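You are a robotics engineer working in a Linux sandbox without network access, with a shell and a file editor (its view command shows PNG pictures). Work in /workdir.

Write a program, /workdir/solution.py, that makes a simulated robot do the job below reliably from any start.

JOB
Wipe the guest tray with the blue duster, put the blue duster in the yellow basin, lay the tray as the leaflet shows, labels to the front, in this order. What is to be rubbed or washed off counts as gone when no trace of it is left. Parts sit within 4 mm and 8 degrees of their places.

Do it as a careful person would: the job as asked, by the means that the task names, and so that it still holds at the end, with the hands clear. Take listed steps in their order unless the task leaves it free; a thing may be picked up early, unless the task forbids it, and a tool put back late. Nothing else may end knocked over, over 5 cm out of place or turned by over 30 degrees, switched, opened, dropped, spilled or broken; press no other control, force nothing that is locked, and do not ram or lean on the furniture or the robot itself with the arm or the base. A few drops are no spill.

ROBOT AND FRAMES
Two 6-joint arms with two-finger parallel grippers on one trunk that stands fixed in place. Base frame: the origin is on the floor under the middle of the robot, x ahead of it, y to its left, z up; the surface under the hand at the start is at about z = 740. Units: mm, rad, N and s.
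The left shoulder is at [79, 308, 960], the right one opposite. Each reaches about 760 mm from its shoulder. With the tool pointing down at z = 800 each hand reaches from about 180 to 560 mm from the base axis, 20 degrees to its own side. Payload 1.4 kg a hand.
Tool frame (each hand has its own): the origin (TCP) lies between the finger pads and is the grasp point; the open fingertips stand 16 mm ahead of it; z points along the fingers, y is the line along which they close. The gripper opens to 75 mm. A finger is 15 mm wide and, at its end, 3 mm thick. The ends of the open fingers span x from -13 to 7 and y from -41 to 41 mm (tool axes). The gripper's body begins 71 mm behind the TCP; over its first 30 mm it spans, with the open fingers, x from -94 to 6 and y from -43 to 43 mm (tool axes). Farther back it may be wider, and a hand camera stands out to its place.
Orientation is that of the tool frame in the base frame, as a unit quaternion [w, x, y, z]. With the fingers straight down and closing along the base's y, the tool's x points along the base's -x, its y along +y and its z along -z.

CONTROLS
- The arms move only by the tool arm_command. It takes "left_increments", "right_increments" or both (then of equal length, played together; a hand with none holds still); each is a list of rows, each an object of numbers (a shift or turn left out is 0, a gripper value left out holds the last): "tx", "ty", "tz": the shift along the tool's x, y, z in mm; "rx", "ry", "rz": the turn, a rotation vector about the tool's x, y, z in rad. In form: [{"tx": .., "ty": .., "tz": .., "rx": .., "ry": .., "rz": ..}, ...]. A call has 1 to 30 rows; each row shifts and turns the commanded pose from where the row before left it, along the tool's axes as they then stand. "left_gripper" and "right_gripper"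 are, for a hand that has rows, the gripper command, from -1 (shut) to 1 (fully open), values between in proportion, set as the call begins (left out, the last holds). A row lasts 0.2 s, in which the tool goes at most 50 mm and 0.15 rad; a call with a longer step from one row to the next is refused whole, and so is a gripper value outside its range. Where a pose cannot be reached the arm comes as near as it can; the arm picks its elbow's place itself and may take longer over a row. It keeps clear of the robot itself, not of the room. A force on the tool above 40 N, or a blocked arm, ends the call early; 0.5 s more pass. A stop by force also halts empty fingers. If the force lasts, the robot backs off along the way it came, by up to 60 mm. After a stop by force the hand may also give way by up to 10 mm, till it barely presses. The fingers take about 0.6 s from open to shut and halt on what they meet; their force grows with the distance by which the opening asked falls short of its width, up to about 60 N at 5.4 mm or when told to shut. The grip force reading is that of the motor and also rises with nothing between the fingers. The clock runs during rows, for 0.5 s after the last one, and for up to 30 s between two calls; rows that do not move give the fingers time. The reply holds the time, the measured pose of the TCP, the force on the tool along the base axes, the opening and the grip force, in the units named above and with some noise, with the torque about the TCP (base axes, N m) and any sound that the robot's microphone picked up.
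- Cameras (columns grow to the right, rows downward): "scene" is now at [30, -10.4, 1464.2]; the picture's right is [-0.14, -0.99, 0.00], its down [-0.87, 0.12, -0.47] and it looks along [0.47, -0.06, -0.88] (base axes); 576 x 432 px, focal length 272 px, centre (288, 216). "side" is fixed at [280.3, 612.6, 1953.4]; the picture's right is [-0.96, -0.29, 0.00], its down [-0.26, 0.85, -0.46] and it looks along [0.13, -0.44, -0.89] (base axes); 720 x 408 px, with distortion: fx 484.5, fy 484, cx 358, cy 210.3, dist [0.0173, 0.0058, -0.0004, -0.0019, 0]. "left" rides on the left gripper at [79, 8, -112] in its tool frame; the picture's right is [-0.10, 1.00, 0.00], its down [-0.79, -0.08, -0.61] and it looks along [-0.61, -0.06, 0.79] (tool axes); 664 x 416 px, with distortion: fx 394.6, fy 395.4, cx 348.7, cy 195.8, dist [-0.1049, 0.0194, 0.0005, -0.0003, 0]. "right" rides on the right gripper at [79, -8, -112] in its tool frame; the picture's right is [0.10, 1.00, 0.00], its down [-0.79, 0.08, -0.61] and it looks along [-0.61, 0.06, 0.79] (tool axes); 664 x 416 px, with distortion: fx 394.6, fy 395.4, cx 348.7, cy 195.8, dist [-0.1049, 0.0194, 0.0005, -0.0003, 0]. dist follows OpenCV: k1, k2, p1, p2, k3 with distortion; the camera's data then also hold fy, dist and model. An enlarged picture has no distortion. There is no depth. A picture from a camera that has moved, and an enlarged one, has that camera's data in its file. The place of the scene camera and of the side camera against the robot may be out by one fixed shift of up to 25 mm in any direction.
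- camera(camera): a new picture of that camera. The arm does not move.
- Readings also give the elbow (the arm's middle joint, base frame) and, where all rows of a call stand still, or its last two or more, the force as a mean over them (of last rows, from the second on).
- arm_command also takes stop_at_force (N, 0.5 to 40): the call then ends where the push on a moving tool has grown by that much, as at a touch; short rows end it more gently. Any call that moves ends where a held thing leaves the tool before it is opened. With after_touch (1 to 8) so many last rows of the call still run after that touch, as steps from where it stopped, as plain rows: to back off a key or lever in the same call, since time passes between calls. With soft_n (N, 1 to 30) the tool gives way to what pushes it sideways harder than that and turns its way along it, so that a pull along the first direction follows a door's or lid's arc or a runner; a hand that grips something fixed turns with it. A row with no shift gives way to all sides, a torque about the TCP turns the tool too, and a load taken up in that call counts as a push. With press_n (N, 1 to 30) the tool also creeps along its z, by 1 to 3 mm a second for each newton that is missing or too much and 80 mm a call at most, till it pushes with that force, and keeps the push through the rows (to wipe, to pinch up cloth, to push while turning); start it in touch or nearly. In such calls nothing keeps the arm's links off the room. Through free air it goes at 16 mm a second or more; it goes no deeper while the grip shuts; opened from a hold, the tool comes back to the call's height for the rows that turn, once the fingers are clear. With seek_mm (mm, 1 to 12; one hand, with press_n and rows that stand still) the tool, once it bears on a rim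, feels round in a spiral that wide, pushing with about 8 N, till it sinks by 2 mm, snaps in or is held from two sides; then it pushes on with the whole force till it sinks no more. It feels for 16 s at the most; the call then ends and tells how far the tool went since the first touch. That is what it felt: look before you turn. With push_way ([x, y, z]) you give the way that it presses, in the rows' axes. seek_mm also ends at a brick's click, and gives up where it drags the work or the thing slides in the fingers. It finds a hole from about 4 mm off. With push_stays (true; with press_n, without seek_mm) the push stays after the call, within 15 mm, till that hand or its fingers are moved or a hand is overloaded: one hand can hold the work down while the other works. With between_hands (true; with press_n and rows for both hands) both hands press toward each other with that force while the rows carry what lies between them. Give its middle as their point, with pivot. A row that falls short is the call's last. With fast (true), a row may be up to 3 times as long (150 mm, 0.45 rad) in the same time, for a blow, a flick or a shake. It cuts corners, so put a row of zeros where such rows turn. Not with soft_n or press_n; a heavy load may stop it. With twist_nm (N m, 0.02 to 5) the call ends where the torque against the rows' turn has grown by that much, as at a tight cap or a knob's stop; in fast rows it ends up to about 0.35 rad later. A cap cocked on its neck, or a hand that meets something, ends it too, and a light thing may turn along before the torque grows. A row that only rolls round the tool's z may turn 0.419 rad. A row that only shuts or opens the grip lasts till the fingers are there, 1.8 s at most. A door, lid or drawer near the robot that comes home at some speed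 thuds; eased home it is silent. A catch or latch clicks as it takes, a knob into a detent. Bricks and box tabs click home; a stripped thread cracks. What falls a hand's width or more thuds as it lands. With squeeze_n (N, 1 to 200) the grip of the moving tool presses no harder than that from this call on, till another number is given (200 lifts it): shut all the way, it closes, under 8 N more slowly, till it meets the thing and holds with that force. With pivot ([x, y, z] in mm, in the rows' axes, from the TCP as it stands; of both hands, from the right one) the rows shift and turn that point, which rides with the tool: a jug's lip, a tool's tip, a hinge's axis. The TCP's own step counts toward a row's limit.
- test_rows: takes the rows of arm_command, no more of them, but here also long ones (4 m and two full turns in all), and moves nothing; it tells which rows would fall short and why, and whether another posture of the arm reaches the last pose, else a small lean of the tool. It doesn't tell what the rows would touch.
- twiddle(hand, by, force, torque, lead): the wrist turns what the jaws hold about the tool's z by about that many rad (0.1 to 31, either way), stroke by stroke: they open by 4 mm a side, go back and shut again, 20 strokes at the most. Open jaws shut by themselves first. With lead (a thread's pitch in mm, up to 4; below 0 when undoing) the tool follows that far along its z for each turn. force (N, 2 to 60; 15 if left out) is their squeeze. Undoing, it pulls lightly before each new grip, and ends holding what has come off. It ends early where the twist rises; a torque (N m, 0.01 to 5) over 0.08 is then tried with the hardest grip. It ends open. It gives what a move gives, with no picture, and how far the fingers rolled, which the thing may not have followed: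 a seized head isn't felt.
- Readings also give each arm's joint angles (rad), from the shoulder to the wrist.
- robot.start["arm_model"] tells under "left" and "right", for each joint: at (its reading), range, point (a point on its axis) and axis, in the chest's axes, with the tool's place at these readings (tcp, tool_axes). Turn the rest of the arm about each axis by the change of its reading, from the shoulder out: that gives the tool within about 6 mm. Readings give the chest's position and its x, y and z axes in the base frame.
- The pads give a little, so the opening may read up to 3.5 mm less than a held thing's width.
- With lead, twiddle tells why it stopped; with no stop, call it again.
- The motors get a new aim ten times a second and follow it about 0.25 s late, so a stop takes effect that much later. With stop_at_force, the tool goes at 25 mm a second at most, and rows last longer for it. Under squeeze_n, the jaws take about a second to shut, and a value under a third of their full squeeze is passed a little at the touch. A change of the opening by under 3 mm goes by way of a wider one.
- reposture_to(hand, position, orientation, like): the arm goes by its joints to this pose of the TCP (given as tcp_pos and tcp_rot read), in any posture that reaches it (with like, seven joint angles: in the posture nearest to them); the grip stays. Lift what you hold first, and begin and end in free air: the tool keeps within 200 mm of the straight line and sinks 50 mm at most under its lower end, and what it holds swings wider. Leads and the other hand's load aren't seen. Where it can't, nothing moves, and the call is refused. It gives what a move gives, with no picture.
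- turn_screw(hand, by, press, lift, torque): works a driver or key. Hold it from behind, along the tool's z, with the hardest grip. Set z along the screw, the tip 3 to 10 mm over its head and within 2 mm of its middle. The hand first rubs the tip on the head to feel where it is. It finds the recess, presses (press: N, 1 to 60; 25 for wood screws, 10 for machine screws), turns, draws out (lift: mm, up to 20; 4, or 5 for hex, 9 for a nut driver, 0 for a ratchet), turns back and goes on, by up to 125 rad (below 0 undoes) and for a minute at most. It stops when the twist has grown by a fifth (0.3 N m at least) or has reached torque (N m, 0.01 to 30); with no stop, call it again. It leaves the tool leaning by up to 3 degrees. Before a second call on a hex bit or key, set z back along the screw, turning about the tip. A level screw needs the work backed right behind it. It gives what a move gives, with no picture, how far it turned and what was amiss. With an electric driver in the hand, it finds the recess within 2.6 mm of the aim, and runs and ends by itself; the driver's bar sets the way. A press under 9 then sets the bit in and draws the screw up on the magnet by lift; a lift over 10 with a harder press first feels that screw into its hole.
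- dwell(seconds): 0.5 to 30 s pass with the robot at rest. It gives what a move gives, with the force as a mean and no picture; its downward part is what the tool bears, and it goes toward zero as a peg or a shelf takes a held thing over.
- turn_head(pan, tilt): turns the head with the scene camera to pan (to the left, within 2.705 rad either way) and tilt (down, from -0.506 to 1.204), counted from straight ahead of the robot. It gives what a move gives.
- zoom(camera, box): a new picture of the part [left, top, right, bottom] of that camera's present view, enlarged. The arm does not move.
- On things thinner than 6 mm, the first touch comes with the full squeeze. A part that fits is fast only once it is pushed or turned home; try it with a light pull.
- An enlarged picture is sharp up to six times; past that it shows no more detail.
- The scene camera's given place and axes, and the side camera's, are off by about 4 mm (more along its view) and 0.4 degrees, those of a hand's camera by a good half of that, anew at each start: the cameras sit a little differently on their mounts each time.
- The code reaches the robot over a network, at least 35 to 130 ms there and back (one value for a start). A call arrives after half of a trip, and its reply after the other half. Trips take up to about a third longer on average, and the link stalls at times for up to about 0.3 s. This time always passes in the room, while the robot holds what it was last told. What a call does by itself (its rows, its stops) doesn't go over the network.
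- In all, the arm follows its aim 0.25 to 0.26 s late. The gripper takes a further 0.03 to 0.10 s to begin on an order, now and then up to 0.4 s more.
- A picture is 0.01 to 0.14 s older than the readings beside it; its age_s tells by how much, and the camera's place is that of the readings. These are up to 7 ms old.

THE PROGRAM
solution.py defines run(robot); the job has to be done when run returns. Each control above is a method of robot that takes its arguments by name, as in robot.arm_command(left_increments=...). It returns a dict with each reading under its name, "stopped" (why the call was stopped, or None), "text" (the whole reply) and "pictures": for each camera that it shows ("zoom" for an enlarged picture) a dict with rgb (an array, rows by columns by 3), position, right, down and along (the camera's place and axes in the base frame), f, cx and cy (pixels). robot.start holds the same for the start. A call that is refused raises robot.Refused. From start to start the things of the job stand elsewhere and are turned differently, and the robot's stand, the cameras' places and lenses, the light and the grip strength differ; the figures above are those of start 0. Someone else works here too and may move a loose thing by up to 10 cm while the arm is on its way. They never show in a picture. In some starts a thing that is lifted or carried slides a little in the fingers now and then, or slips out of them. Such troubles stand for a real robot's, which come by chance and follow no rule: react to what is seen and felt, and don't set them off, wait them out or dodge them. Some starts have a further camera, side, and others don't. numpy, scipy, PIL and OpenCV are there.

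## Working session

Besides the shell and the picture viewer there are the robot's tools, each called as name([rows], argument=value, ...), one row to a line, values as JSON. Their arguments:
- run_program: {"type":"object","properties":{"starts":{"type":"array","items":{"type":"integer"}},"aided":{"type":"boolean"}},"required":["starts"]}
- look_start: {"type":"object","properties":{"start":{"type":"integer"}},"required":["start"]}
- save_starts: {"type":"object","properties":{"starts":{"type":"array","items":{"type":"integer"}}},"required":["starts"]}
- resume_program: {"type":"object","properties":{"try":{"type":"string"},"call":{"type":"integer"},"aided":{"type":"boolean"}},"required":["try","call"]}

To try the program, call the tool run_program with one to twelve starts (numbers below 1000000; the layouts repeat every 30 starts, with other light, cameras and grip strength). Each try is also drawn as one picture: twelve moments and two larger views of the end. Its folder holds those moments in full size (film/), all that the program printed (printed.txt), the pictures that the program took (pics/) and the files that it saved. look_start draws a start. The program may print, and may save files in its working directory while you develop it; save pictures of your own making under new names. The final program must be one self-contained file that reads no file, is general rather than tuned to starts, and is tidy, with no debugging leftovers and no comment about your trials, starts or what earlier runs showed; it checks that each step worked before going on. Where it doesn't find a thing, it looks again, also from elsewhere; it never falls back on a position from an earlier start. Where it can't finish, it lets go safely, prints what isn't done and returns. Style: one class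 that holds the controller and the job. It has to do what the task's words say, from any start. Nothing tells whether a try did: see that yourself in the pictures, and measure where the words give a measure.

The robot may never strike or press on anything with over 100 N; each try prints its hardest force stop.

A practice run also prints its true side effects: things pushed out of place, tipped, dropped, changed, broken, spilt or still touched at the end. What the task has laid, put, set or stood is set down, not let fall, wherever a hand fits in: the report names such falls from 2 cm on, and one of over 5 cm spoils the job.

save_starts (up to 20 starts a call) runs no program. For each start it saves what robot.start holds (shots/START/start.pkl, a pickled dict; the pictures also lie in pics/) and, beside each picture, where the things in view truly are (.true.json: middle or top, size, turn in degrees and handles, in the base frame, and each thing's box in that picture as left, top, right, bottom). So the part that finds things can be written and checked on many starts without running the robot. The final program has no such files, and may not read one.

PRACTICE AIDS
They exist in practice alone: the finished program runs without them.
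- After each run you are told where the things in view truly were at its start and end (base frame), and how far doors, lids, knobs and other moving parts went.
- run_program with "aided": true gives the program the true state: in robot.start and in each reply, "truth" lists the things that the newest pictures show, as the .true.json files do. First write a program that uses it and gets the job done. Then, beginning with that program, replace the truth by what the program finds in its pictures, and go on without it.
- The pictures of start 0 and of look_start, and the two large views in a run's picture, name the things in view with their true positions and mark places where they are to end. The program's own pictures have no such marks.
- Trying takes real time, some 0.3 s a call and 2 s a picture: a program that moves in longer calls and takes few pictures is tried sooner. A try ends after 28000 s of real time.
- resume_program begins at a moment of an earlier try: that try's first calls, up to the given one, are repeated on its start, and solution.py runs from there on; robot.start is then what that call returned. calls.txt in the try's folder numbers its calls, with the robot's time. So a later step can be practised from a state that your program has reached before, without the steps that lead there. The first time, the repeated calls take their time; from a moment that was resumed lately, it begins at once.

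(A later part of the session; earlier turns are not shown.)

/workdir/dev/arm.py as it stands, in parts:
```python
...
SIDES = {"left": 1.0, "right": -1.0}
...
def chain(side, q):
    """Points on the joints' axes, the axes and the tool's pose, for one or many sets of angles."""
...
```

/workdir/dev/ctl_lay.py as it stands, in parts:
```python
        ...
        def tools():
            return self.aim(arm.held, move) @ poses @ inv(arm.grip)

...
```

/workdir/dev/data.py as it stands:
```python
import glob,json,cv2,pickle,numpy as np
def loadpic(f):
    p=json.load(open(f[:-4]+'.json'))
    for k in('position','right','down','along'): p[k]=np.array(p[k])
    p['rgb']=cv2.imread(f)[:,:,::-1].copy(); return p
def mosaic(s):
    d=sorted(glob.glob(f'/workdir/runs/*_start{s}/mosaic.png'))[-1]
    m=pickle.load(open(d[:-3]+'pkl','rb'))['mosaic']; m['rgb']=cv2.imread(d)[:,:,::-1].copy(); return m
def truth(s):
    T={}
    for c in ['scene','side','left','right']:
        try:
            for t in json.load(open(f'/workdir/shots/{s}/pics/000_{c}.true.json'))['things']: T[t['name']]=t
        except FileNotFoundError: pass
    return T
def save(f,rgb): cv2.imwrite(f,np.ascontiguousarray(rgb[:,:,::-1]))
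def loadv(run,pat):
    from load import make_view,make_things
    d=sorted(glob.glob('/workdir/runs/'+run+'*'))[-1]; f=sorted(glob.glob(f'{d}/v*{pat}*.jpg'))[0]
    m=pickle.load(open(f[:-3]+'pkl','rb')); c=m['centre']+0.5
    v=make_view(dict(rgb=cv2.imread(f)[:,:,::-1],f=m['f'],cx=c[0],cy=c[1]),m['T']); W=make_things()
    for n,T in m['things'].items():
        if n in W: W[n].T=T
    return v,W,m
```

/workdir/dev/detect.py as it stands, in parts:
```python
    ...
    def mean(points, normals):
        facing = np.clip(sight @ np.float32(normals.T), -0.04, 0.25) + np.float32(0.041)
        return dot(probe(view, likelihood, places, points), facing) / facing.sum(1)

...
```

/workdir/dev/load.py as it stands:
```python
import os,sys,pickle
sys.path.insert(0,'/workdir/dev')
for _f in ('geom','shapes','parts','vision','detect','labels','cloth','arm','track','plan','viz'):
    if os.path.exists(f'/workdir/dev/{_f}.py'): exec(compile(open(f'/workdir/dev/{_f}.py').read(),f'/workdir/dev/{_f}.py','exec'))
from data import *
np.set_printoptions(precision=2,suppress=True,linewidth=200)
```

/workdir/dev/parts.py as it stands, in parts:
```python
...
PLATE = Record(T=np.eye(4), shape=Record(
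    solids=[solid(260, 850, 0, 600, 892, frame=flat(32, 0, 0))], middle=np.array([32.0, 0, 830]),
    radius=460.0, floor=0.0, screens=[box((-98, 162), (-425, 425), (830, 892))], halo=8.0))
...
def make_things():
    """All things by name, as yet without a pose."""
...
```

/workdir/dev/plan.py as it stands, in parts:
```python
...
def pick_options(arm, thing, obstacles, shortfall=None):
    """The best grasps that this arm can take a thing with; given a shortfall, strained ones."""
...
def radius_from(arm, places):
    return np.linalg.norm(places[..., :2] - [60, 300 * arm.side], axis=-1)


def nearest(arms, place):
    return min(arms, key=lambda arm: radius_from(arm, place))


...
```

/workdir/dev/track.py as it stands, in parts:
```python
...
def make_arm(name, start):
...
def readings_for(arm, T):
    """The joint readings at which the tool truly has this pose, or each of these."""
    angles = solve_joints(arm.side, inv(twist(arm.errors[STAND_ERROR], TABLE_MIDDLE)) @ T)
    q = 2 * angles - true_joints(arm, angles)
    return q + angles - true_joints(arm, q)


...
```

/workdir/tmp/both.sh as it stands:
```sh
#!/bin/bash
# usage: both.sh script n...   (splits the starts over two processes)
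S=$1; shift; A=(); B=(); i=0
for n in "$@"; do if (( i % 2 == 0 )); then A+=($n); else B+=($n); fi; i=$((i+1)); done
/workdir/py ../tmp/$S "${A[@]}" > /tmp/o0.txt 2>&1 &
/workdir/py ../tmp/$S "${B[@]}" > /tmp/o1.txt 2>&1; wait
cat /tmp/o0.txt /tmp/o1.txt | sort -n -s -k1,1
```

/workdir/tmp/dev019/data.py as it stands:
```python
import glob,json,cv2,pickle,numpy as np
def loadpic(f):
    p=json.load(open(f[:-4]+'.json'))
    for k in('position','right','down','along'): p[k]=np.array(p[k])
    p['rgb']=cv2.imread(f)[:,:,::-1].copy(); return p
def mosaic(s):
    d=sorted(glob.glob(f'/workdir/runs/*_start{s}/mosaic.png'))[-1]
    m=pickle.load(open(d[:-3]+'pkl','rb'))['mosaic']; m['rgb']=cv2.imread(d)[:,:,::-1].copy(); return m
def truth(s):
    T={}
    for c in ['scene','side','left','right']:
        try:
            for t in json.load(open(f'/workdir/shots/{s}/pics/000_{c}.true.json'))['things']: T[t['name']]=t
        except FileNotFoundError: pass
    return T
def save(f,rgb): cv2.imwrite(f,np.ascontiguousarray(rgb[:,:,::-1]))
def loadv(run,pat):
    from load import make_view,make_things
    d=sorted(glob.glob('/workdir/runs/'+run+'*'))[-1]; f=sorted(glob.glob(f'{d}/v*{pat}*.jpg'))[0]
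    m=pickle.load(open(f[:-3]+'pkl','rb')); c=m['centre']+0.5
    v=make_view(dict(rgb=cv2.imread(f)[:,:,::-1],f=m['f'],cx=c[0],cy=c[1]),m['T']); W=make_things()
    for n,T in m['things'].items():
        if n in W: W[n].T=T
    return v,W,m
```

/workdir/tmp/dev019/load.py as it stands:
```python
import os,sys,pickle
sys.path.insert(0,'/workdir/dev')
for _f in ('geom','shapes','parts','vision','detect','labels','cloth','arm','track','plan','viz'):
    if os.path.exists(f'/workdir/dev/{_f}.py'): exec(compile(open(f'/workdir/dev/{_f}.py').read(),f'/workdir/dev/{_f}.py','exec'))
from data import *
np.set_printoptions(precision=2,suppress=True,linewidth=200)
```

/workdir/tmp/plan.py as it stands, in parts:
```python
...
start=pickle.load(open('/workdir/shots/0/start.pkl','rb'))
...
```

```bash
cd /workdir; sed -n 266,354p runs/020_start15/trace.txt | cut -c1-200 | grep -v "^   label\|  fit "; sed -n 281,347p runs/020_start17/trace.txt | cut -c1-200 | grep -v "^   label\|  fit "
```

```text
lay( front coaster )
take( front coaster <lay right cost 3.4 w60 op75/75 tilt30 to [ 375. -139.  744.]> )
  #208 525.5 arm right_i=16 tcp [ 560. -198.  904.] lag [ -5.   1.  19.   2. -10.  -4.] F [-1.3, 0.4, 0.5] gap 74.7 
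  look v050_right_front_coaster <sup 0.73 n567 [ 1.2 -0.1  0.3] [-1. -2. -3.]>  front coaster:1.09[-0.3 -0.2] 
  #210 528.2 arm right_g=1.0 right_i=9 tcp [ 651. -188.  789.] lag [-6. 30.  5. 13. -6.  1.] F [-2.1, -0.4, 0.9] gap 74.7 
  look v051_right_front_coaster <sup 0.72 n214 [11.3  1.9 15.6] [  9. -32.  -0.]>  front coaster:1.08[-0.1 -0. ] 
  #212 529.9 arm right_i=3 tcp [ 654. -188.  767.] lag [ -2.  -8.  25. -28.   0.   7.] F [-5.2, -0.8, 1.0] gap 74.7 
  #213 531.1 arm right_i=2 tcp [ 658. -186.  772.] lag [ -2. -28.  44. -20.   2.  13.] F [-3.4, -1.1, 0.7] gap 74.7 
  #214 532.1 arm right_i=2 tcp [ 651. -187.  764.] lag [ -1. -25.  20.  -4.   4.   7.] F [-1.8, -1.2, -0.9] gap 74.7 
  #215 533.1 arm right_i=2 tcp [ 657. -186.  770.] lag [ -3. -26.  37. -14.   1.   7.] F [2.5, 0.4, -1.4] gap 74.7 
 settle -> 3
  #216 538.5 arm squeeze=20.0 right_g=-1.0 right_i=2 tcp [ 658. -186.  768.] lag [ -1. -34.  48. -19.   1.   7.] F [0.8, -0.5, 0.0] gap 0.1 
  #217 539.9 arm right_g=1.0 right_i=2 tcp [ 658. -186.  769.] lag [ -1. -38.  56. -22.   3.   7.] F [0.8, 0.0, -0.5] gap 75.1 
  #218 542.3 arm right_i=7 tcp [ 675. -183.  893.] lag [ -2. -73. 104. -55.   2.   7.] F [1.6, 0.1, -1.1] gap 75.1 
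 take -> False
 NOT LAID front coaster [ 55.3 263.8  -4. ] due [264.7 -50.6] 1.0
lay( front coaster )
survey( )
  #219 548.7 arm right_i=29 tcp [-149. -515.  944.] lag [-20.  17. -27.   3.   4.   6.] F [0.7, 1.1, -1.2] gap 75.1 
  overview v052_scene
take( front coaster <lay right cost 3.6 w60 op75/75 tilt30 to [ 375. -139.  744.]> )
  #232 557.1 arm right_i=30 tcp [ 566. -195.  905.] lag [  3.  -9.  27. -26.  10.   7.] F [-3.9, -0.1, -0.2] gap 75.1 
  look v053_right_front_coaster <sup 0.73 n575 [-10.   -2.3 -12.7] [-11.  34.  -0.]>  front coaster:1.08[ 0.3 -1.8] 
  #234 559.8 arm right_g=1.0 right_i=9 tcp [ 642. -193.  770.] lag [-5.  2. 10. -3. -6.  1.] F [-3.2, 0.5, 2.4] gap 75.1 
  look v054_right_front_coaster <sup 0.77 n195 [16.2  2.6 22.2] [ 14. -59.   3.]>  front coaster:1.06[0.3 0.3] 
  #236 561.3 arm right_i=3 tcp [ 661. -185.  774.] lag [  3. -18.  45. -33.  -3.   5.] F [-3.8, -1.6, 0.4] gap 75.1 
 settle -> 0
  #237 566.7 arm squeeze=20.0 right_g=-1.0 right_i=2 tcp [ 661. -185.  769.] lag [  2. -20.  28. -10.  -4.   4.] F [0.3, 0.0, -0.8] gap 0.1 
  #238 568.3 arm right_g=1.0 right_i=2 tcp [ 662. -185.  769.] lag [  2. -26.  40. -17.  -4.   4.] F [-0.9, 0.4, 0.0] gap 75.4 
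  #239 570.5 arm right_i=8 tcp [ 675. -184.  917.] lag [ -1. -56. 115. -47.   2.   8.] F [-2.4, -1.0, 0.6] gap 75.4 
 take -> False
 NOT LAID front coaster [ 56.8 264.3  -4. ] due [265.3 -52.1] 1.0
lay( front coaster )
survey( )
  #240 577.0 arm right_i=29 tcp [-149. -517.  947.] lag [-25.  11. -13.  -7.   5.  -2.] F [0.0, -0.1, -0.8] gap 75.4 
  overview v055_scene
take( front coaster <lay right cost 3.6 w60 op75/75 tilt30 to [ 375. -139.  744.]> )
  #253 585.3 arm right_i=30 tcp [ 578. -196.  914.] lag [ 2. -7. 18.  1.  2.  8.] F [-0.8, 0.2, 0.1] gap 75.4 
  look v056_right_front_coaster <sup 0.71 n552 [-17.6  -3.1 -19.4] [-19.  63.  -3.]>  front coaster:1.09[-0.3 -0.6] 
  #255 588.1 arm right_g=1.0 right_i=9 tcp [ 649. -192.  787.] lag [-5. 19. 17.  8. -8.  2.] F [-1.4, -0.5, 0.7] gap 75.4 
  look v057_right_front_coaster <sup 0.70 n233 [9.7 1.7 8. ] [  5. -20.   0.]>  front coaster:1.08[-0.  -0.6] 
  #257 589.3 arm right_i=2 tcp [ 650. -189.  771.] lag [  3. -10.  30. -23.  -1.   8.] F [-2.8, -0.7, 0.4] gap 75.4 
  #258 590.3 arm right_i=2 tcp [ 652. -188.  777.] lag [ -0. -36.  37. -11. -12.   8.] F [3.4, 0.3, 0.7] gap 75.4 
  #259 591.3 arm right_i=2 tcp [ 651. -190.  776.] lag [ -1. -17.  32.  -6.  -2.  13.] F [-0.9, 0.2, -0.2] gap 75.4 
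 settle -> 2
  #260 596.9 arm squeeze=20.0 right_g=-1.0 right_i=2 tcp [ 650. -189.  775.] lag [ -2. -26.  49. -24.  -1.   8.] F [0.5, -0.2, -0.3] gap 0.0 
  #261 598.3 arm right_g=1.0 right_i=2 tcp [ 648. -190.  773.] lag [ -2. -17.  25.  -8.  -1.   8.] F [1.3, -0.4, 0.3] gap 74.5 
  #262 600.5 arm right_i=8 tcp [ 658. -188.  910.] lag [ -3. -53.  97. -28.  -2.   7.] F [1.2, 0.7, 0.0] gap 74.5 
 take -> False
 NOT LAID front coaster [ 58. 264.  -4.] due [264.9 -53.3] 1.0
lay( front coaster )
survey( )
  #263 606.7 arm right_i=28 tcp [-147. -515.  947.] lag [-21.  20. -21.  -4.   7.   5.] F [0.3, 1.4, -0.6] gap 74.5 
  overview v058_scene
take( front coaster <lay right cost 3.5 w60 op75/75 tilt30 to [ 375. -139.  744.]> )
  #276 615.3 arm right_i=30 tcp [ 558. -198.  912.] lag [  3. -10.  27. -24.  11.   9.] F [-3.6, -1.0, -0.5] gap 74.5 
  look v059_right_front_coaster <sup 0.73 n571 [-2.2 -1.  -4.8] [-5. 14. -1.]>  front coaster:1.07[-0.2  0.6] 
  #278 618.0 arm right_g=1.0 right_i=9 tcp [ 654. -190.  796.] lag [ -6.  -1.  59. -14.  -4.   2.] F [-1.3, -0.7, 0.3] gap 74.5 
  look v060_right_front_coaster <sup 0.76 n247 [-2.2  0.3 -3.9] [1. 9. 1.]>  front coaster:1.14[ 0.1 -0.3] 
  #280 619.6 arm right_i=4 tcp [ 645. -190.  764.] lag [  5.  -7.  41. -21.   6.  11.] F [-0.1, 0.0, 0.3] gap 74.5 
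  #281 620.6 arm right_i=2 tcp [ 646. -188.  765.] lag [ -1. -30.  57. -36.  -9.   7.] F [-0.3, -1.1, 0.4] gap 74.5 
 settle -> 1
  #282 622.8 arm squeeze=20.0 right_g=-1.0 right_i=2 tcp [ 646. -189.  763.] lag [  0. -25.  33. -15.  -6.   5.] F [-0.3, -1.0, 0.2] gap 57.0 
 take -> True
put( <lay right cost 2.4 w57 op57/75 tilt30 to [ 375. -139.  744.]> )
  #283 629.9 arm right_i=29 tcp [ 380. -144.  777.] lag [ 7. -1. 10. -3.  8. 11.] F [-1.1, -0.9, 0.4] gap 57.0 
  look v061_right_front_coaster <sup 0.58 n893 [-7.9 -0.6  0.9] [1. 6. 5.]>  tray:0.43[0. 0.] basin:0.92[ 0.9 -4.7] 
 fit_grip -> [<sup 0.68 n73 [-1.7 -1.8 -2. ] [ 5. -7. -0.]> <sup 0.73 n72 [-3.2 -3.4 -0.7] [-5. -1.  2.]>]
  #285 631.2 arm right_i=2 tcp [ 378. -142.  771.] lag [11. -1.  5. -9. -2. 20.] F [-0.3, -0.2, 0.9] gap 57.0 
  look v062_right_front_coaster <sup 0.70 n774 [-2.2 -0.9  2.1] [-1. -1. -3.]>  
 fit_grip -> [<sup 0.66 n76 [-1.7 -2.6 -2.1] [  3. -11.   2.]> <sup 0.75 n75 [-3.3 -4.2 -0.8] [-9. -4.  4.]>]
  #287 632.9 arm right_i=2 tcp [ 376. -141.  773.] lag [  5. -30.   8.  -0.  -3.  11.] F [0.5, 0.0, -1.0] gap 57.0 
  #288 633.9 arm right_i=2 tcp [ 377. -142.  772.] lag [  1. -17.  11.  -8.   1.   3.] F [0.7, 0.7, -1.0] gap 57.0 
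  #289 635.0 arm right_i=2 tcp [ 378. -143.  772.] lag [  2. -16.  13.  -8.   1.  10.] F [-0.5, 0.0, 0.0] gap 57.0 
 settle -> 3
  look v063_right_front_coaster <sup 0.68 n813 [-1.7 -0.1  0.4] [-1.  1. -1.]>  
 fit_grip -> [<sup 0.61 n74 [-1.4 -2.5 -2.3] [  5. -12.   1.]> <sup 0.69 n75 [-1.  -2.9 -4.1] [-31.  46.   1.]>]
  #291 636.4 arm right_i=2 tcp [ 377. -143.  773.] lag [  4. -31.  15.  -2.   7.  21.] F [0.3, -0.3, -0.7] gap 57.0 
  #292 637.4 arm right_i=2 tcp [ 376. -144.  774.] lag [ 13. -30.  11.   1.  14.  23.] F [0.3, 0.6, -0.6] gap 57.0 
  #293 638.9 arm right_i=2 tcp [ 374. -142.  773.] lag [  8. -16.  12. -11.   1.   7.] F [-0.2, 0.1, 1.0] gap 57.0 
 settle -> 3
 line_up -> True
  #294 640.1 arm right_g=1.0 right_i=2 tcp [ 374. -142.  773.] lag [  8. -16.  12. -11.   1.   7.] F [0.5, 0.8, 0.4] gap 75.0 
  #295 641.1 arm right_i=2 tcp [ 370. -145.  788.] lag [  4. -29.  -4.  14.   5.  13.] F [-0.1, -1.2, -1.0] gap 75.0 
  look v064_right_front_coaster <sup 0.69 n970 [-0.3 -0.6  0.9] [ 1. -1. -3.]>  front coaster:1.04[-1.7 -1.9] 
 put -> True
 NOT LAID front coaster [ 2.8 -6.2  0. ] due [-6.1 -2.9] 0.7
lay( front coaster )
lay( front coaster )
take( front coaster <set aside right cost 15.7 w6 op30/26 tilt55 to [ 475. -315.  740.]> )
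  #245 528.4 arm right_i=24 tcp [ 646. -419.  894.] lag [ -1. -44. 104. -45.  -9.  12.] F [-3.1, 1.0, -0.4] gap 25.5 
  look v056_right_front_coaster <sup 0.60 n293 [ 0.5 -0.7  1.2] [ 4. -2. -1.]>  front coaster:0.82[-2.4 -1.6] back cover:0.98[-1.1 -1.5] 
  #247 530.5 arm right_g=-0.2 right_i=12 tcp [ 762. -337.  866.] lag [  23.   28.  303. -348.   29.   49.] F [-1.2, 0.6, -1.3] gap 30.7 
 take -> False
 NOT LAID front coaster [312.6 481.8  -4. ] due [ 458.  -346.6] 4.1
lay( front coaster )
take( front coaster <set aside right cost 15.2 w6 op30/26 tilt56 to [ 475. -315.  740.]> )
  #248 537.7 arm right_i=2 tcp [ 766. -337.  910.] lag [  4. -69. 172. -75.  -0.   4.] F [-2.3, 0.3, -1.0] gap 30.7 
  #249 538.8 rep hand=right tcp [ 770. -336.  934.] lag [  3. -49. 189. -62.  -1.   2.] F [2.1, -1.1, 1.7] gap 30.7 
  #250 541.8 arm right_i=12 tcp [ 660. -332.  891.] lag [   9. -574. 1090. -585.   37.   30.] F [1.3, -0.4, 0.1] gap 30.7 
 take -> False
 NOT LAID front coaster [312.6 481.8  -4. ] due [ 458.  -346.6] 4.1
lay( front coaster )
take( front coaster <set aside right cost 15.2 w6 op30/26 tilt56 to [ 475. -315.  740.]> )
  #251 549.3 rep hand=right tcp [ 656. -332.  890.] lag [   5. -195.  396. -216.   -4.   -5.] F [0.5, -0.5, 0.0] gap 30.7 
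  #252 552.5 arm right_i=13 tcp [ 654. -332.  908.] lag [   2. -544. 1092. -641.   12.    7.] F [1.6, -0.8, 1.5] gap 30.7 
  look v057_right_front_coaster <sup 0.73 n161 [1.2 1.4 1.7] [ 2. -4.  3.]>  front coaster:0.88[-0.2  0.2] 
  #254 556.9 arm right_g=-0.2 right_i=18 tcp [ 764. -373.  782.] lag [  -3. -223.  482. -292.    4.    4.] F [1.9, 0.2, 0.5] gap 30.7 
  look v058_right_front_coaster <sup 0.76 n91 [ 0.4 -0.8 -2.1] [ 0.  6. -1.]>  front coaster:1.08[1.  0.3] 
  #256 560.4 arm right_i=13 tcp [ 770. -372.  773.] lag [  -5. -203.  439. -228.   -8.   -5.] F [3.4, -0.5, 0.7] gap 30.7 
  #257 563.2 arm right_i=11 tcp [ 796. -373.  828.] lag [  1. 112.  81. 167.  22. -11.] F [-2.4, 0.5, 14.2] gap 30.7 
 settle -> 3
  #258 566.3 arm squeeze=20.0 right_g=-1.0 right_i=2 tcp [ 775. -371.  765.] lag [  -0. -105.   60.  -99.  -12.    2.] F [0.3, -0.4, 6.7] gap 5.0 
 take -> True
put( <set aside right cost 13.3 w5 op5/25 tilt57 to [310.   0. 744.]> )
  #259 568.6 arm right_i=9 tcp [ 775. -372.  766.] lag [   5. -271.   58.  -24.    1.    4.] F [-0.5, -0.5, 7.5] gap 5.0 
  #260 569.5 rep hand=right tcp [ 765. -368.  743.] lag [ -2. -82. 101. -77.   3.   2.] F [-1.8, 0.2, -2.3] gap 5.0 
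  #261 576.6 arm right_i=30 tcp [631. -80. 929.] lag [  479.  -835.  2668. -2188.    32.     6.] F [-1.1, -0.6, -1.1] gap 5.0 stopped in row 30 (right hand): the arm was blocked; the commanded pose is
 put -> False
put( <set aside right cost 13.3 w5 op5/25 tilt36 to [310.   0. 744.]> )
  #262 579.1 rep hand=right tcp [632. -79. 937.] lag [   2. -158.  337. -178.    1.    2.] F [2.4, 0.2, 1.5] gap 5.0  stops so far: 1
  #263 580.9 arm right_i=30 tcp [628. -62. 958.] lag [  449.  -771.  2629. -2158.    29.   -12.] F [2.2, 1.2, 1.6] gap 5.0  stops so far: 1
 put -> False
put( <set aside right cost 13.3 w5 op5/25 tilt39 to [310.   0. 744.]> )
  #264 583.4 rep hand=right tcp [629. -62. 966.] lag [   3. -140.  298. -150.   -1.    2.] F [0.6, 0.1, 0.5] gap 5.0  stops so far: 1
  #265 590.5 arm right_i=30 tcp [602. -12. 993.] lag [  355.  -726.  2660. -2179.    17.   -15.] F [-0.7, -0.8, 0.0] gap 5.0 stopped in row 30 (right hand): the arm was blocked; the commanded pose is 
 put -> False
put( <set aside right cost 13.3 w5 op5/25 tilt42 to [310.   0. 744.]> )
  #266 593.1 rep hand=right tcp [ 602.  -11. 1004.] lag [   2. -164.  357. -180.    1.    2.] F [1.6, 0.9, 1.2] gap 5.0  stops so far: 2
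  #267 600.2 arm right_i=30 tcp [ 578.   23. 1019.] lag [  285.  -681.  2662. -2185.    16.   -16.] F [-0.2, -0.2, 0.2] gap 5.0 stopped in row 30 (right hand): the arm was blocked; the commanded pose 
 put -> False
put( <set aside right cost 13.3 w5 op5/25 tilt44 to [310.   0. 744.]> )
  #268 602.7 rep hand=right tcp [ 578.   23. 1032.] lag [   3. -158.  351. -175.    1.    2.] F [0.9, 0.1, 1.6] gap 5.0  stops so far: 3
  #269 609.8 arm right_i=30 tcp [ 558.   49. 1040.] lag [  232.  -648.  2666. -2183.    17.   -17.] F [-0.6, -0.7, -0.9] gap 5.0 stopped in row 30 (right hand): the arm was blocked; the commanded pose
 put -> False
put( <set aside right cost 13.3 w5 op5/25 tilt47 to [310.   0. 744.]> )
  #270 612.3 rep hand=right tcp [ 558.   50. 1034.] lag [   2. -156.  286. -158.    1.    2.] F [-0.1, -0.4, -0.6] gap 5.0  stops so far: 4
  #271 619.4 arm right_i=30 tcp [ 537.   81. 1040.] lag [  168.  -647.  2662. -2172.    13.   -15.] F [0.4, -0.4, -1.4] gap 5.0 stopped in row 30 (right hand): the arm was blocked; the commanded pose 
 put -> False
give_back( right )
  #272 628.1 arm stop_at=6 right_i=30 tcp [ 538.   82. 1048.] lag [   10.   -79.  1349. -1243.    10.    10.] F [0.3, 0.1, 1.1] gap 5.0  stops so far: 5
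  #273 636.0 arm stop_at=6 right_i=30 tcp [ 541.   84. 1004.] lag [   10.  -157.  1356. -1249.    10.    10.] F [0.0, -1.3, 0.2] gap 5.0 stopped in row 30 (right hand): the arm was blocked; the comman
  #274 637.2 arm right_g=-0.49 right_i=2 tcp [ 541.   84. 1003.] lag [   3. -215.  426. -218.    1.    2.] F [0.8, -0.9, 0.8] gap 19.2  heard: thud stops so far: 6
  #275 638.2 rep hand=right tcp [ 541.   85. 1008.] lag [   2. -164.  339. -179.    1.    2.] F [0.3, -0.6, 0.5] gap 19.2  stops so far: 6
  look v059_right_front_coaster <sup 0.71 n308 [ 1.1  2.4 -3. ] [-0.  2.  0.]>  
 NOT LAID front coaster [312.1 482.6  -4. ] due [ 458.8 -346.1] 4.1
lay( front coaster )
take( front coaster <set aside right cost 15.4 w6 op30/26 tilt55 to [ 475. -315.  740.]> )
  #277 649.9 arm right_i=20 tcp [ 640. -415.  893.] lag [  -3. -264.  562. -291.   -2.   -6.] F [1.6, -1.0, 1.7] gap 19.2  stops so far: 6
  look v060_right_front_coaster <sup 0.44 n311 [-0.4 -1.3  2.4] [ 2. -6. -0.]>  front coaster:0.01[0. 0.] DISTURBED
   FORGET front coaster [ 796. -349.  740.]
 sight -> False
 take -> False
lay( front coaster )
```

```bash
cd /workdir; cat > tmp/lagq.py <<'E'
from load import *
import re
R=[]
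for d in sorted(glob.glob('/workdir/runs/020_start*')):
    lag=None
    for l in open(d+'/trace.txt'):
        m=re.match(r'  #\d+ [\d.]+ arm .*(left|right)_in?=.* lag \[([^]]*)\]',l)
        if m: lag=np.array(m.group(2).split(),float)
        m=re.match(r'  look (v\d+_(left|right)\S*) ',l)
        if m:
            p=pickle.load(open(f'{d}/{m.group(1)}.pkl','rb'))
            if not p['held']: R.append(np.r_[p['q'],lag,SIDES[m.group(2)]])
R=np.array(R); R=R[np.isfinite(R).all(1)]
for a,b in ((-1,.3),(.3,.45),(.45,.55),(.55,.65),(.65,.75),(.75,.85),(.85,1),(1,1.2),(1.2,1.5),(1.5,2),(2,3.1)):
    r=R[(R[:,2]>a)&(R[:,2]<=b)]
    if not len(r): continue
    # cartesian lag of the wrist along the shoulder-wrist line
    rad=[]
    for x in r:
        p0=chain(x[12],x[:6])[0]; p1=chain(x[12],x[:6]+x[6:12]/1000)[0]; rad.append(np.linalg.norm(p1[3]-p1[1])-np.linalg.norm(p0[3]-p0[1]))
    print(a,b,len(r),'mean',r[:,6:12].mean(0).round(),'sd',r[:,6:12].std(0).round(),'radial',np.percentile(rad,[10,50,90]).round(1))
r=R[R[:,2]<0.8]; print(np.c_[r[:,:6].round(2),r[:,6:]][np.argsort(r[:,2])])
E
./py ../tmp/lagq.py; grep -n "elbow\|out of reach\|blocked" runs/020_start17/calls.txt | head -5; head -c 600 runs/020_start17/calls.txt
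```

```text
-1 0.3 4 mean [  -0. -312.  640. -360.    4.    2.] sd [  3. 136. 265. 165.   5.   5.] radial [-34.9  -4.6  -3.2]
0.3 0.45 7 mean [ -2.  -5.  24. -12.  -1.   3.] sd [ 5. 20. 38. 19.  6.  5.] radial [-1.7 -0.4  0.5]
0.45 0.55 25 mean [  1. -24.  43. -18.   1.   2.] sd [ 4. 25. 45. 34.  6.  6.] radial [-3.5 -1.6 -0.1]
0.55 0.65 59 mean [-0.  2.  4. -6. -2.  0.] sd [ 7. 24. 34. 19.  8.  8.] radial [-2.5  0.2  1.5]
0.65 0.75 59 mean [ 0.  7. -4. -3. -1. -1.] sd [ 5. 27. 38. 22.  7.  5.] radial [-2.2  0.3  2.6]
0.75 0.85 73 mean [ 1.  6. -5. -2. -0. -0.] sd [ 5. 26. 30. 16.  7.  6.] radial [-2.2  0.1  2.3]
0.85 1 90 mean [-0.  4. -4. -2. -1.  1.] sd [ 5. 19. 24. 15.  8.  7.] radial [-2.   0.5  2.5]
1 1.2 84 mean [ 1.  4. -4. -3. -1.  1.] sd [ 6. 18. 19. 13.  9.  8.] radial [-1.8  0.6  2.6]
1.2 1.5 129 mean [ 1.  1.  0. -5.  0. -0.] sd [ 5. 19. 19. 13.  8.  8.] radial [-3.7  0.4  2.7]
1.5 2 291 mean [ 1. -2.  1. -3. -1.  1.] sd [ 6. 18. 17. 13.  8.  9.] radial [-3.7  0.3  2.9]
2 3.1 191 mean [ 1. -1.  2. -4. -1.  1.] sd [ 6. 13. 11. 11.  8.  9.] radial [-3.  -0.8  3. ]
[[-0.25  1.36  0.03 ... -2.   -6.   -1.  ]
 [-0.05  1.32  0.04 ... 12.    7.   -1.  ]
 [-0.09  1.68  0.04 ...  4.    4.   -1.  ]
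 ...
 [ 0.74  0.95  0.8  ... -5.   -0.    1.  ]
 [ 0.34  0.96  0.8  ...  4.   -9.   -1.  ]
 [-0.46  0.91  0.8  ... 11.   10.    1.  ]]
1 0.8 s reposture_to
2 5.4 s arm_command
3 6.2 s reposture_to
4 10.9 s arm_command
5 12.1 s turn_head
6 12.1 s camera
7 12.2 s zoom
8 12.3 s zoom
9 12.4 s zoom
10 12.5 s zoom
11 12.6 s zoom
12 12.7 s zoom
13 12.8 s zoom
14 12.8 s zoom
15 12.9 s zoom
16 13.0 s zoom
17 13.1 s zoom
18 13.2 s zoom
19 17.4 s zoom
20 17.5 s zoom
21 17.6 s zoom
22 17.6 s zoom
23 26.0 s arm_command
24 27.0 s arm_command
25 27.2 s zoom
26 30.2 s arm_command
27 30.3 s zoom
28 33.7 s arm_command
29 33.8 s zoom
30 38.3 s arm_command
31 38.4 s zoom
32 40.5 s arm_command
33 40.6 s zoom
34 42.1 s arm_command
35 44.5 s arm_co
```

```bash
cd /workdir; cat tmp/plan.py | head -40; cat > tmp/far.py <<'E'
from load import *
st=pickle.load(open('/workdir/shots/0/start.pkl','rb'))
arms=[make_arm(n,st) for n in SIDES]
for s in map(int,sys.argv[1:]):
    T,D=pickle.load(open(f'/workdir/tmp/w{s}.pkl','rb')); W=make_things()
    for n,(t,_) in D.items(): W[n].T=t
    known=[t for t in W.values() if t.T is not None]
    for t in known:
        if t.holder is None: continue
        a=nearest(arms,t.T[:3,3]); r=radius_from(a,t.T[:3,3])
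        if r<600: continue
        obs=[o for o in known if o is not t]+[PLATE]; out=[]
        for sf in (None,0.0,20.0):
            p=pick_options(a,t,obs,sf)
            if len(p.costs):
                q=readings_for(a,p.tools); k=np.argmax(q[:,2]-p.costs*0.02); out.append(f'q3 {q[k,2]:.2f} c{p.costs[k]:.1f} w{p.widths[k]:.0f} t{np.degrees(np.arccos(-p.tools[k,2,2])):.0f}')
                if q[k,2]>0.75: break
            else: out.append('none')
        if len(out)>1: print(s,t.name,t.T[:2,3].round(),round(r),' | '.join(out),flush=True)
E
tmp/both.sh far.py $(seq 0 29) | sort -n
```

```text
import sys; sys.path.insert(0,'/workdir/tmp')
from load import *
start=pickle.load(open('/workdir/shots/0/start.pkl','rb'))
for s in map(int,sys.argv[1:]):
    T,P=pickle.load(open(f'/workdir/tmp/w{s}.pkl','rb')); W=make_things()
    for n,(t,i) in P.items(): W[n].T=t
    arms=[make_arm(n,start) for n in SIDES]; rng=np.random.default_rng(s)
    known=lambda x=None:[t for t in W.values() if t.T is not None and t is not x]
    region=ConvexHull(np.vstack([apply(t.T,t.shape.skin[:,:3])[:,:2] for t in known()])).equations
    out=[]; t0=time.time()
    for row in LAYOUT:
        t=W[row[0]]
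        if t.T is None: t.T=home_pose(t); out.append('?'); continue
        lab=t.shape in (BOTTLE,TALL_CARTON,SHORT_CARTON,SOAP) if 0 else any(t.shape is k for k in (BOTTLE,TALL_CARTON,SHORT_CARTON,SOAP))
        yaws=np.arange(t.shape.turns)*2*np.pi/t.shape.turns
        if lab: yaws=rng.choice(yaws,1)
        tg=home_pose(t)@pose(rz(yaws)); o=''
        if t.shape is SOAP: tg=np.vstack([shifted(tg,z*UP) for z in (0,3,6)])
        for k in range(4):
            m=plan_move(arms,t,tg,known(t)+[PLATE],region)
            if not m: o+='FAIL[%s %s r%d]'%(t.name,t.T[:2,3].round(),min(radius_from(a,t.T[:3,3]) for a in arms)); t.T=tg[0]; break
            o+='%s%d/%d'%(m.arm.name[0],np.degrees(np.arccos(-m.tool[2,2])),m.cost)+{'lay':'','set aside':'>','draw':'DRAW'}[m.kind]
            if viewpoint(m.arm,m.tool,middle_of(t),m.opening,known()+[PLATE]) is None: o+='NOVIEW%.2f'%m.tool[2,2]
            t.T=m.target
            if m.kind=='lay': break
        out.append(o)
    print(s,'%.0fs'%(time.time()-t0),' '.join(o for o in out if 'A' in o or 'V' in o or int(o.split('/')[-1] if '/' in o else 0)>7))
2 back cover [ 763. -292.] 703 q3 0.57 c3.5 w59 t55 | q3 0.75 c7.2 w59 t56 | q3 0.79 c7.8 w59 t56
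2 carton rack [652. 445.] 609 none | q3 1.00 c9.1 w40 t44
3 conditioner [788. 312.] 728 q3 0.73 c2.5 w24 t65 | q3 0.63 c9.8 w35 t61 | q3 0.85 c16.2 w24 t60
3 soap dish [785. 236.] 728 none | q3 0.86 c13.3 w4 t58
10 front coaster [ 761. -207.] 707 q3 0.56 c3.6 w60 t55 | q3 0.78 c7.3 w6 t57
14 front coaster [ 757. -172.] 709 q3 0.62 c4.4 w6 t55 | q3 0.74 c6.7 w6 t57 | q3 0.81 c8.0 w6 t57
15 back cover [ 789. -289.] 730 none | none | q3 0.71 c16.1 w59 t58
17 front coaster [ 797. -348.] 739 none | q3 0.65 c13.3 w6 t61 | q3 0.85 c19.6 w6 t61
17 soap [743. 488.] 708 q3 0.71 c4.1 w58 t55 | q3 0.72 c4.6 w58 t55 | q3 0.76 c4.7 w58 t56
21 front coaster [727. -76.] 704 q3 0.45 c6.4 w60 t55 | q3 0.85 c9.1 w6 t55
21 soap [710. 487.] 677 none | q3 0.92 c8.9 w58 t53
25 back cover [ 780. -363.] 723 none | q3 0.50 c10.9 w59 t59 | q3 0.76 c14.9 w59 t57
```

```bash
cd /workdir && wc -l dev/*.py && mkdir -p tmp/dev020 && cp dev/*.py tmp/dev020/ && ls; ls tmp | head -150
```

```text
   169 dev/arm.py
    73 dev/cloth.py
   364 dev/ctl.py
    32 dev/ctl_job.py
   291 dev/ctl_lay.py
   103 dev/ctl_wipe.py
    24 dev/data.py
   214 dev/debug.py
   233 dev/detect.py
   104 dev/geom.py
    41 dev/kin.py
   127 dev/labels.py
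     6 dev/load.py
   202 dev/parts.py
   385 dev/plan.py
   107 dev/shapes.py
    97 dev/track.py
    24 dev/views.py
   236 dev/vision.py
    21 dev/viz.py
  2853 total
build.sh
dev
pics
py
runs
shots
solution.py
start0
tmp
a.png
an.py
b.png
both.sh
bundle.py
c1.py
cams.pkl
closeups.pkl
cov.py
crop.py
d0.txt
d1.txt
det.py
dev019
dev020
e1.py
e2.py
e3.py
e4.py
e5.py
e6.py
e7.py
e8.py
e9.py
ed.py
err.pkl
err.py
err2.py
err2_0.pkl
err2_1.pkl
err2_10.pkl
err2_12.pkl
err2_2.pkl
err2_3.pkl
err2_4.pkl
err2_5.pkl
err2_6.pkl
err2_7.pkl
err2_8.pkl
err2_9.pkl
errfit.py
errfit2.py
errfit3.py
et.py
far.py
fr.py
g.py
j1.py
kf.py
kinfit.py
lab0.py
lab1.py
lab2.py
lab3.py
lab4.py
lab5.py
lab5_0.pkl
lab5_1.pkl
lab5_10.pkl
lab5_12.pkl
lab5_2.pkl
lab5_3.pkl
lab5_4.pkl
lab5_5.pkl
lab5_6.pkl
lab5_7.pkl
lab5_8.pkl
lab5_9.pkl
lab6.py
lagq.py
leaf.py
leaf2.py
mock.py
mont.py
nowipe.py
ov.py
plan.py
pm.py
prof.py
sh.py
show.py
soapref.npy
t.py
tr.py
v.py
v2.py
w0.pkl
w1.pkl
w10.pkl
w11.pkl
w12.pkl
w13.pkl
w14.pkl
w15.pkl
w16.pkl
w17.pkl
w18.pkl
w19.pkl
w2.pkl
w20.pkl
w21.pkl
w22.pkl
w23.pkl
w24.pkl
w25.pkl
w26.pkl
w27.pkl
w28.pkl
w29.pkl
w3.pkl
w4.pkl
w5.pkl
w6.pkl
w7.pkl
w8.pkl
w9.pkl
why.py
worlds.pkl
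```

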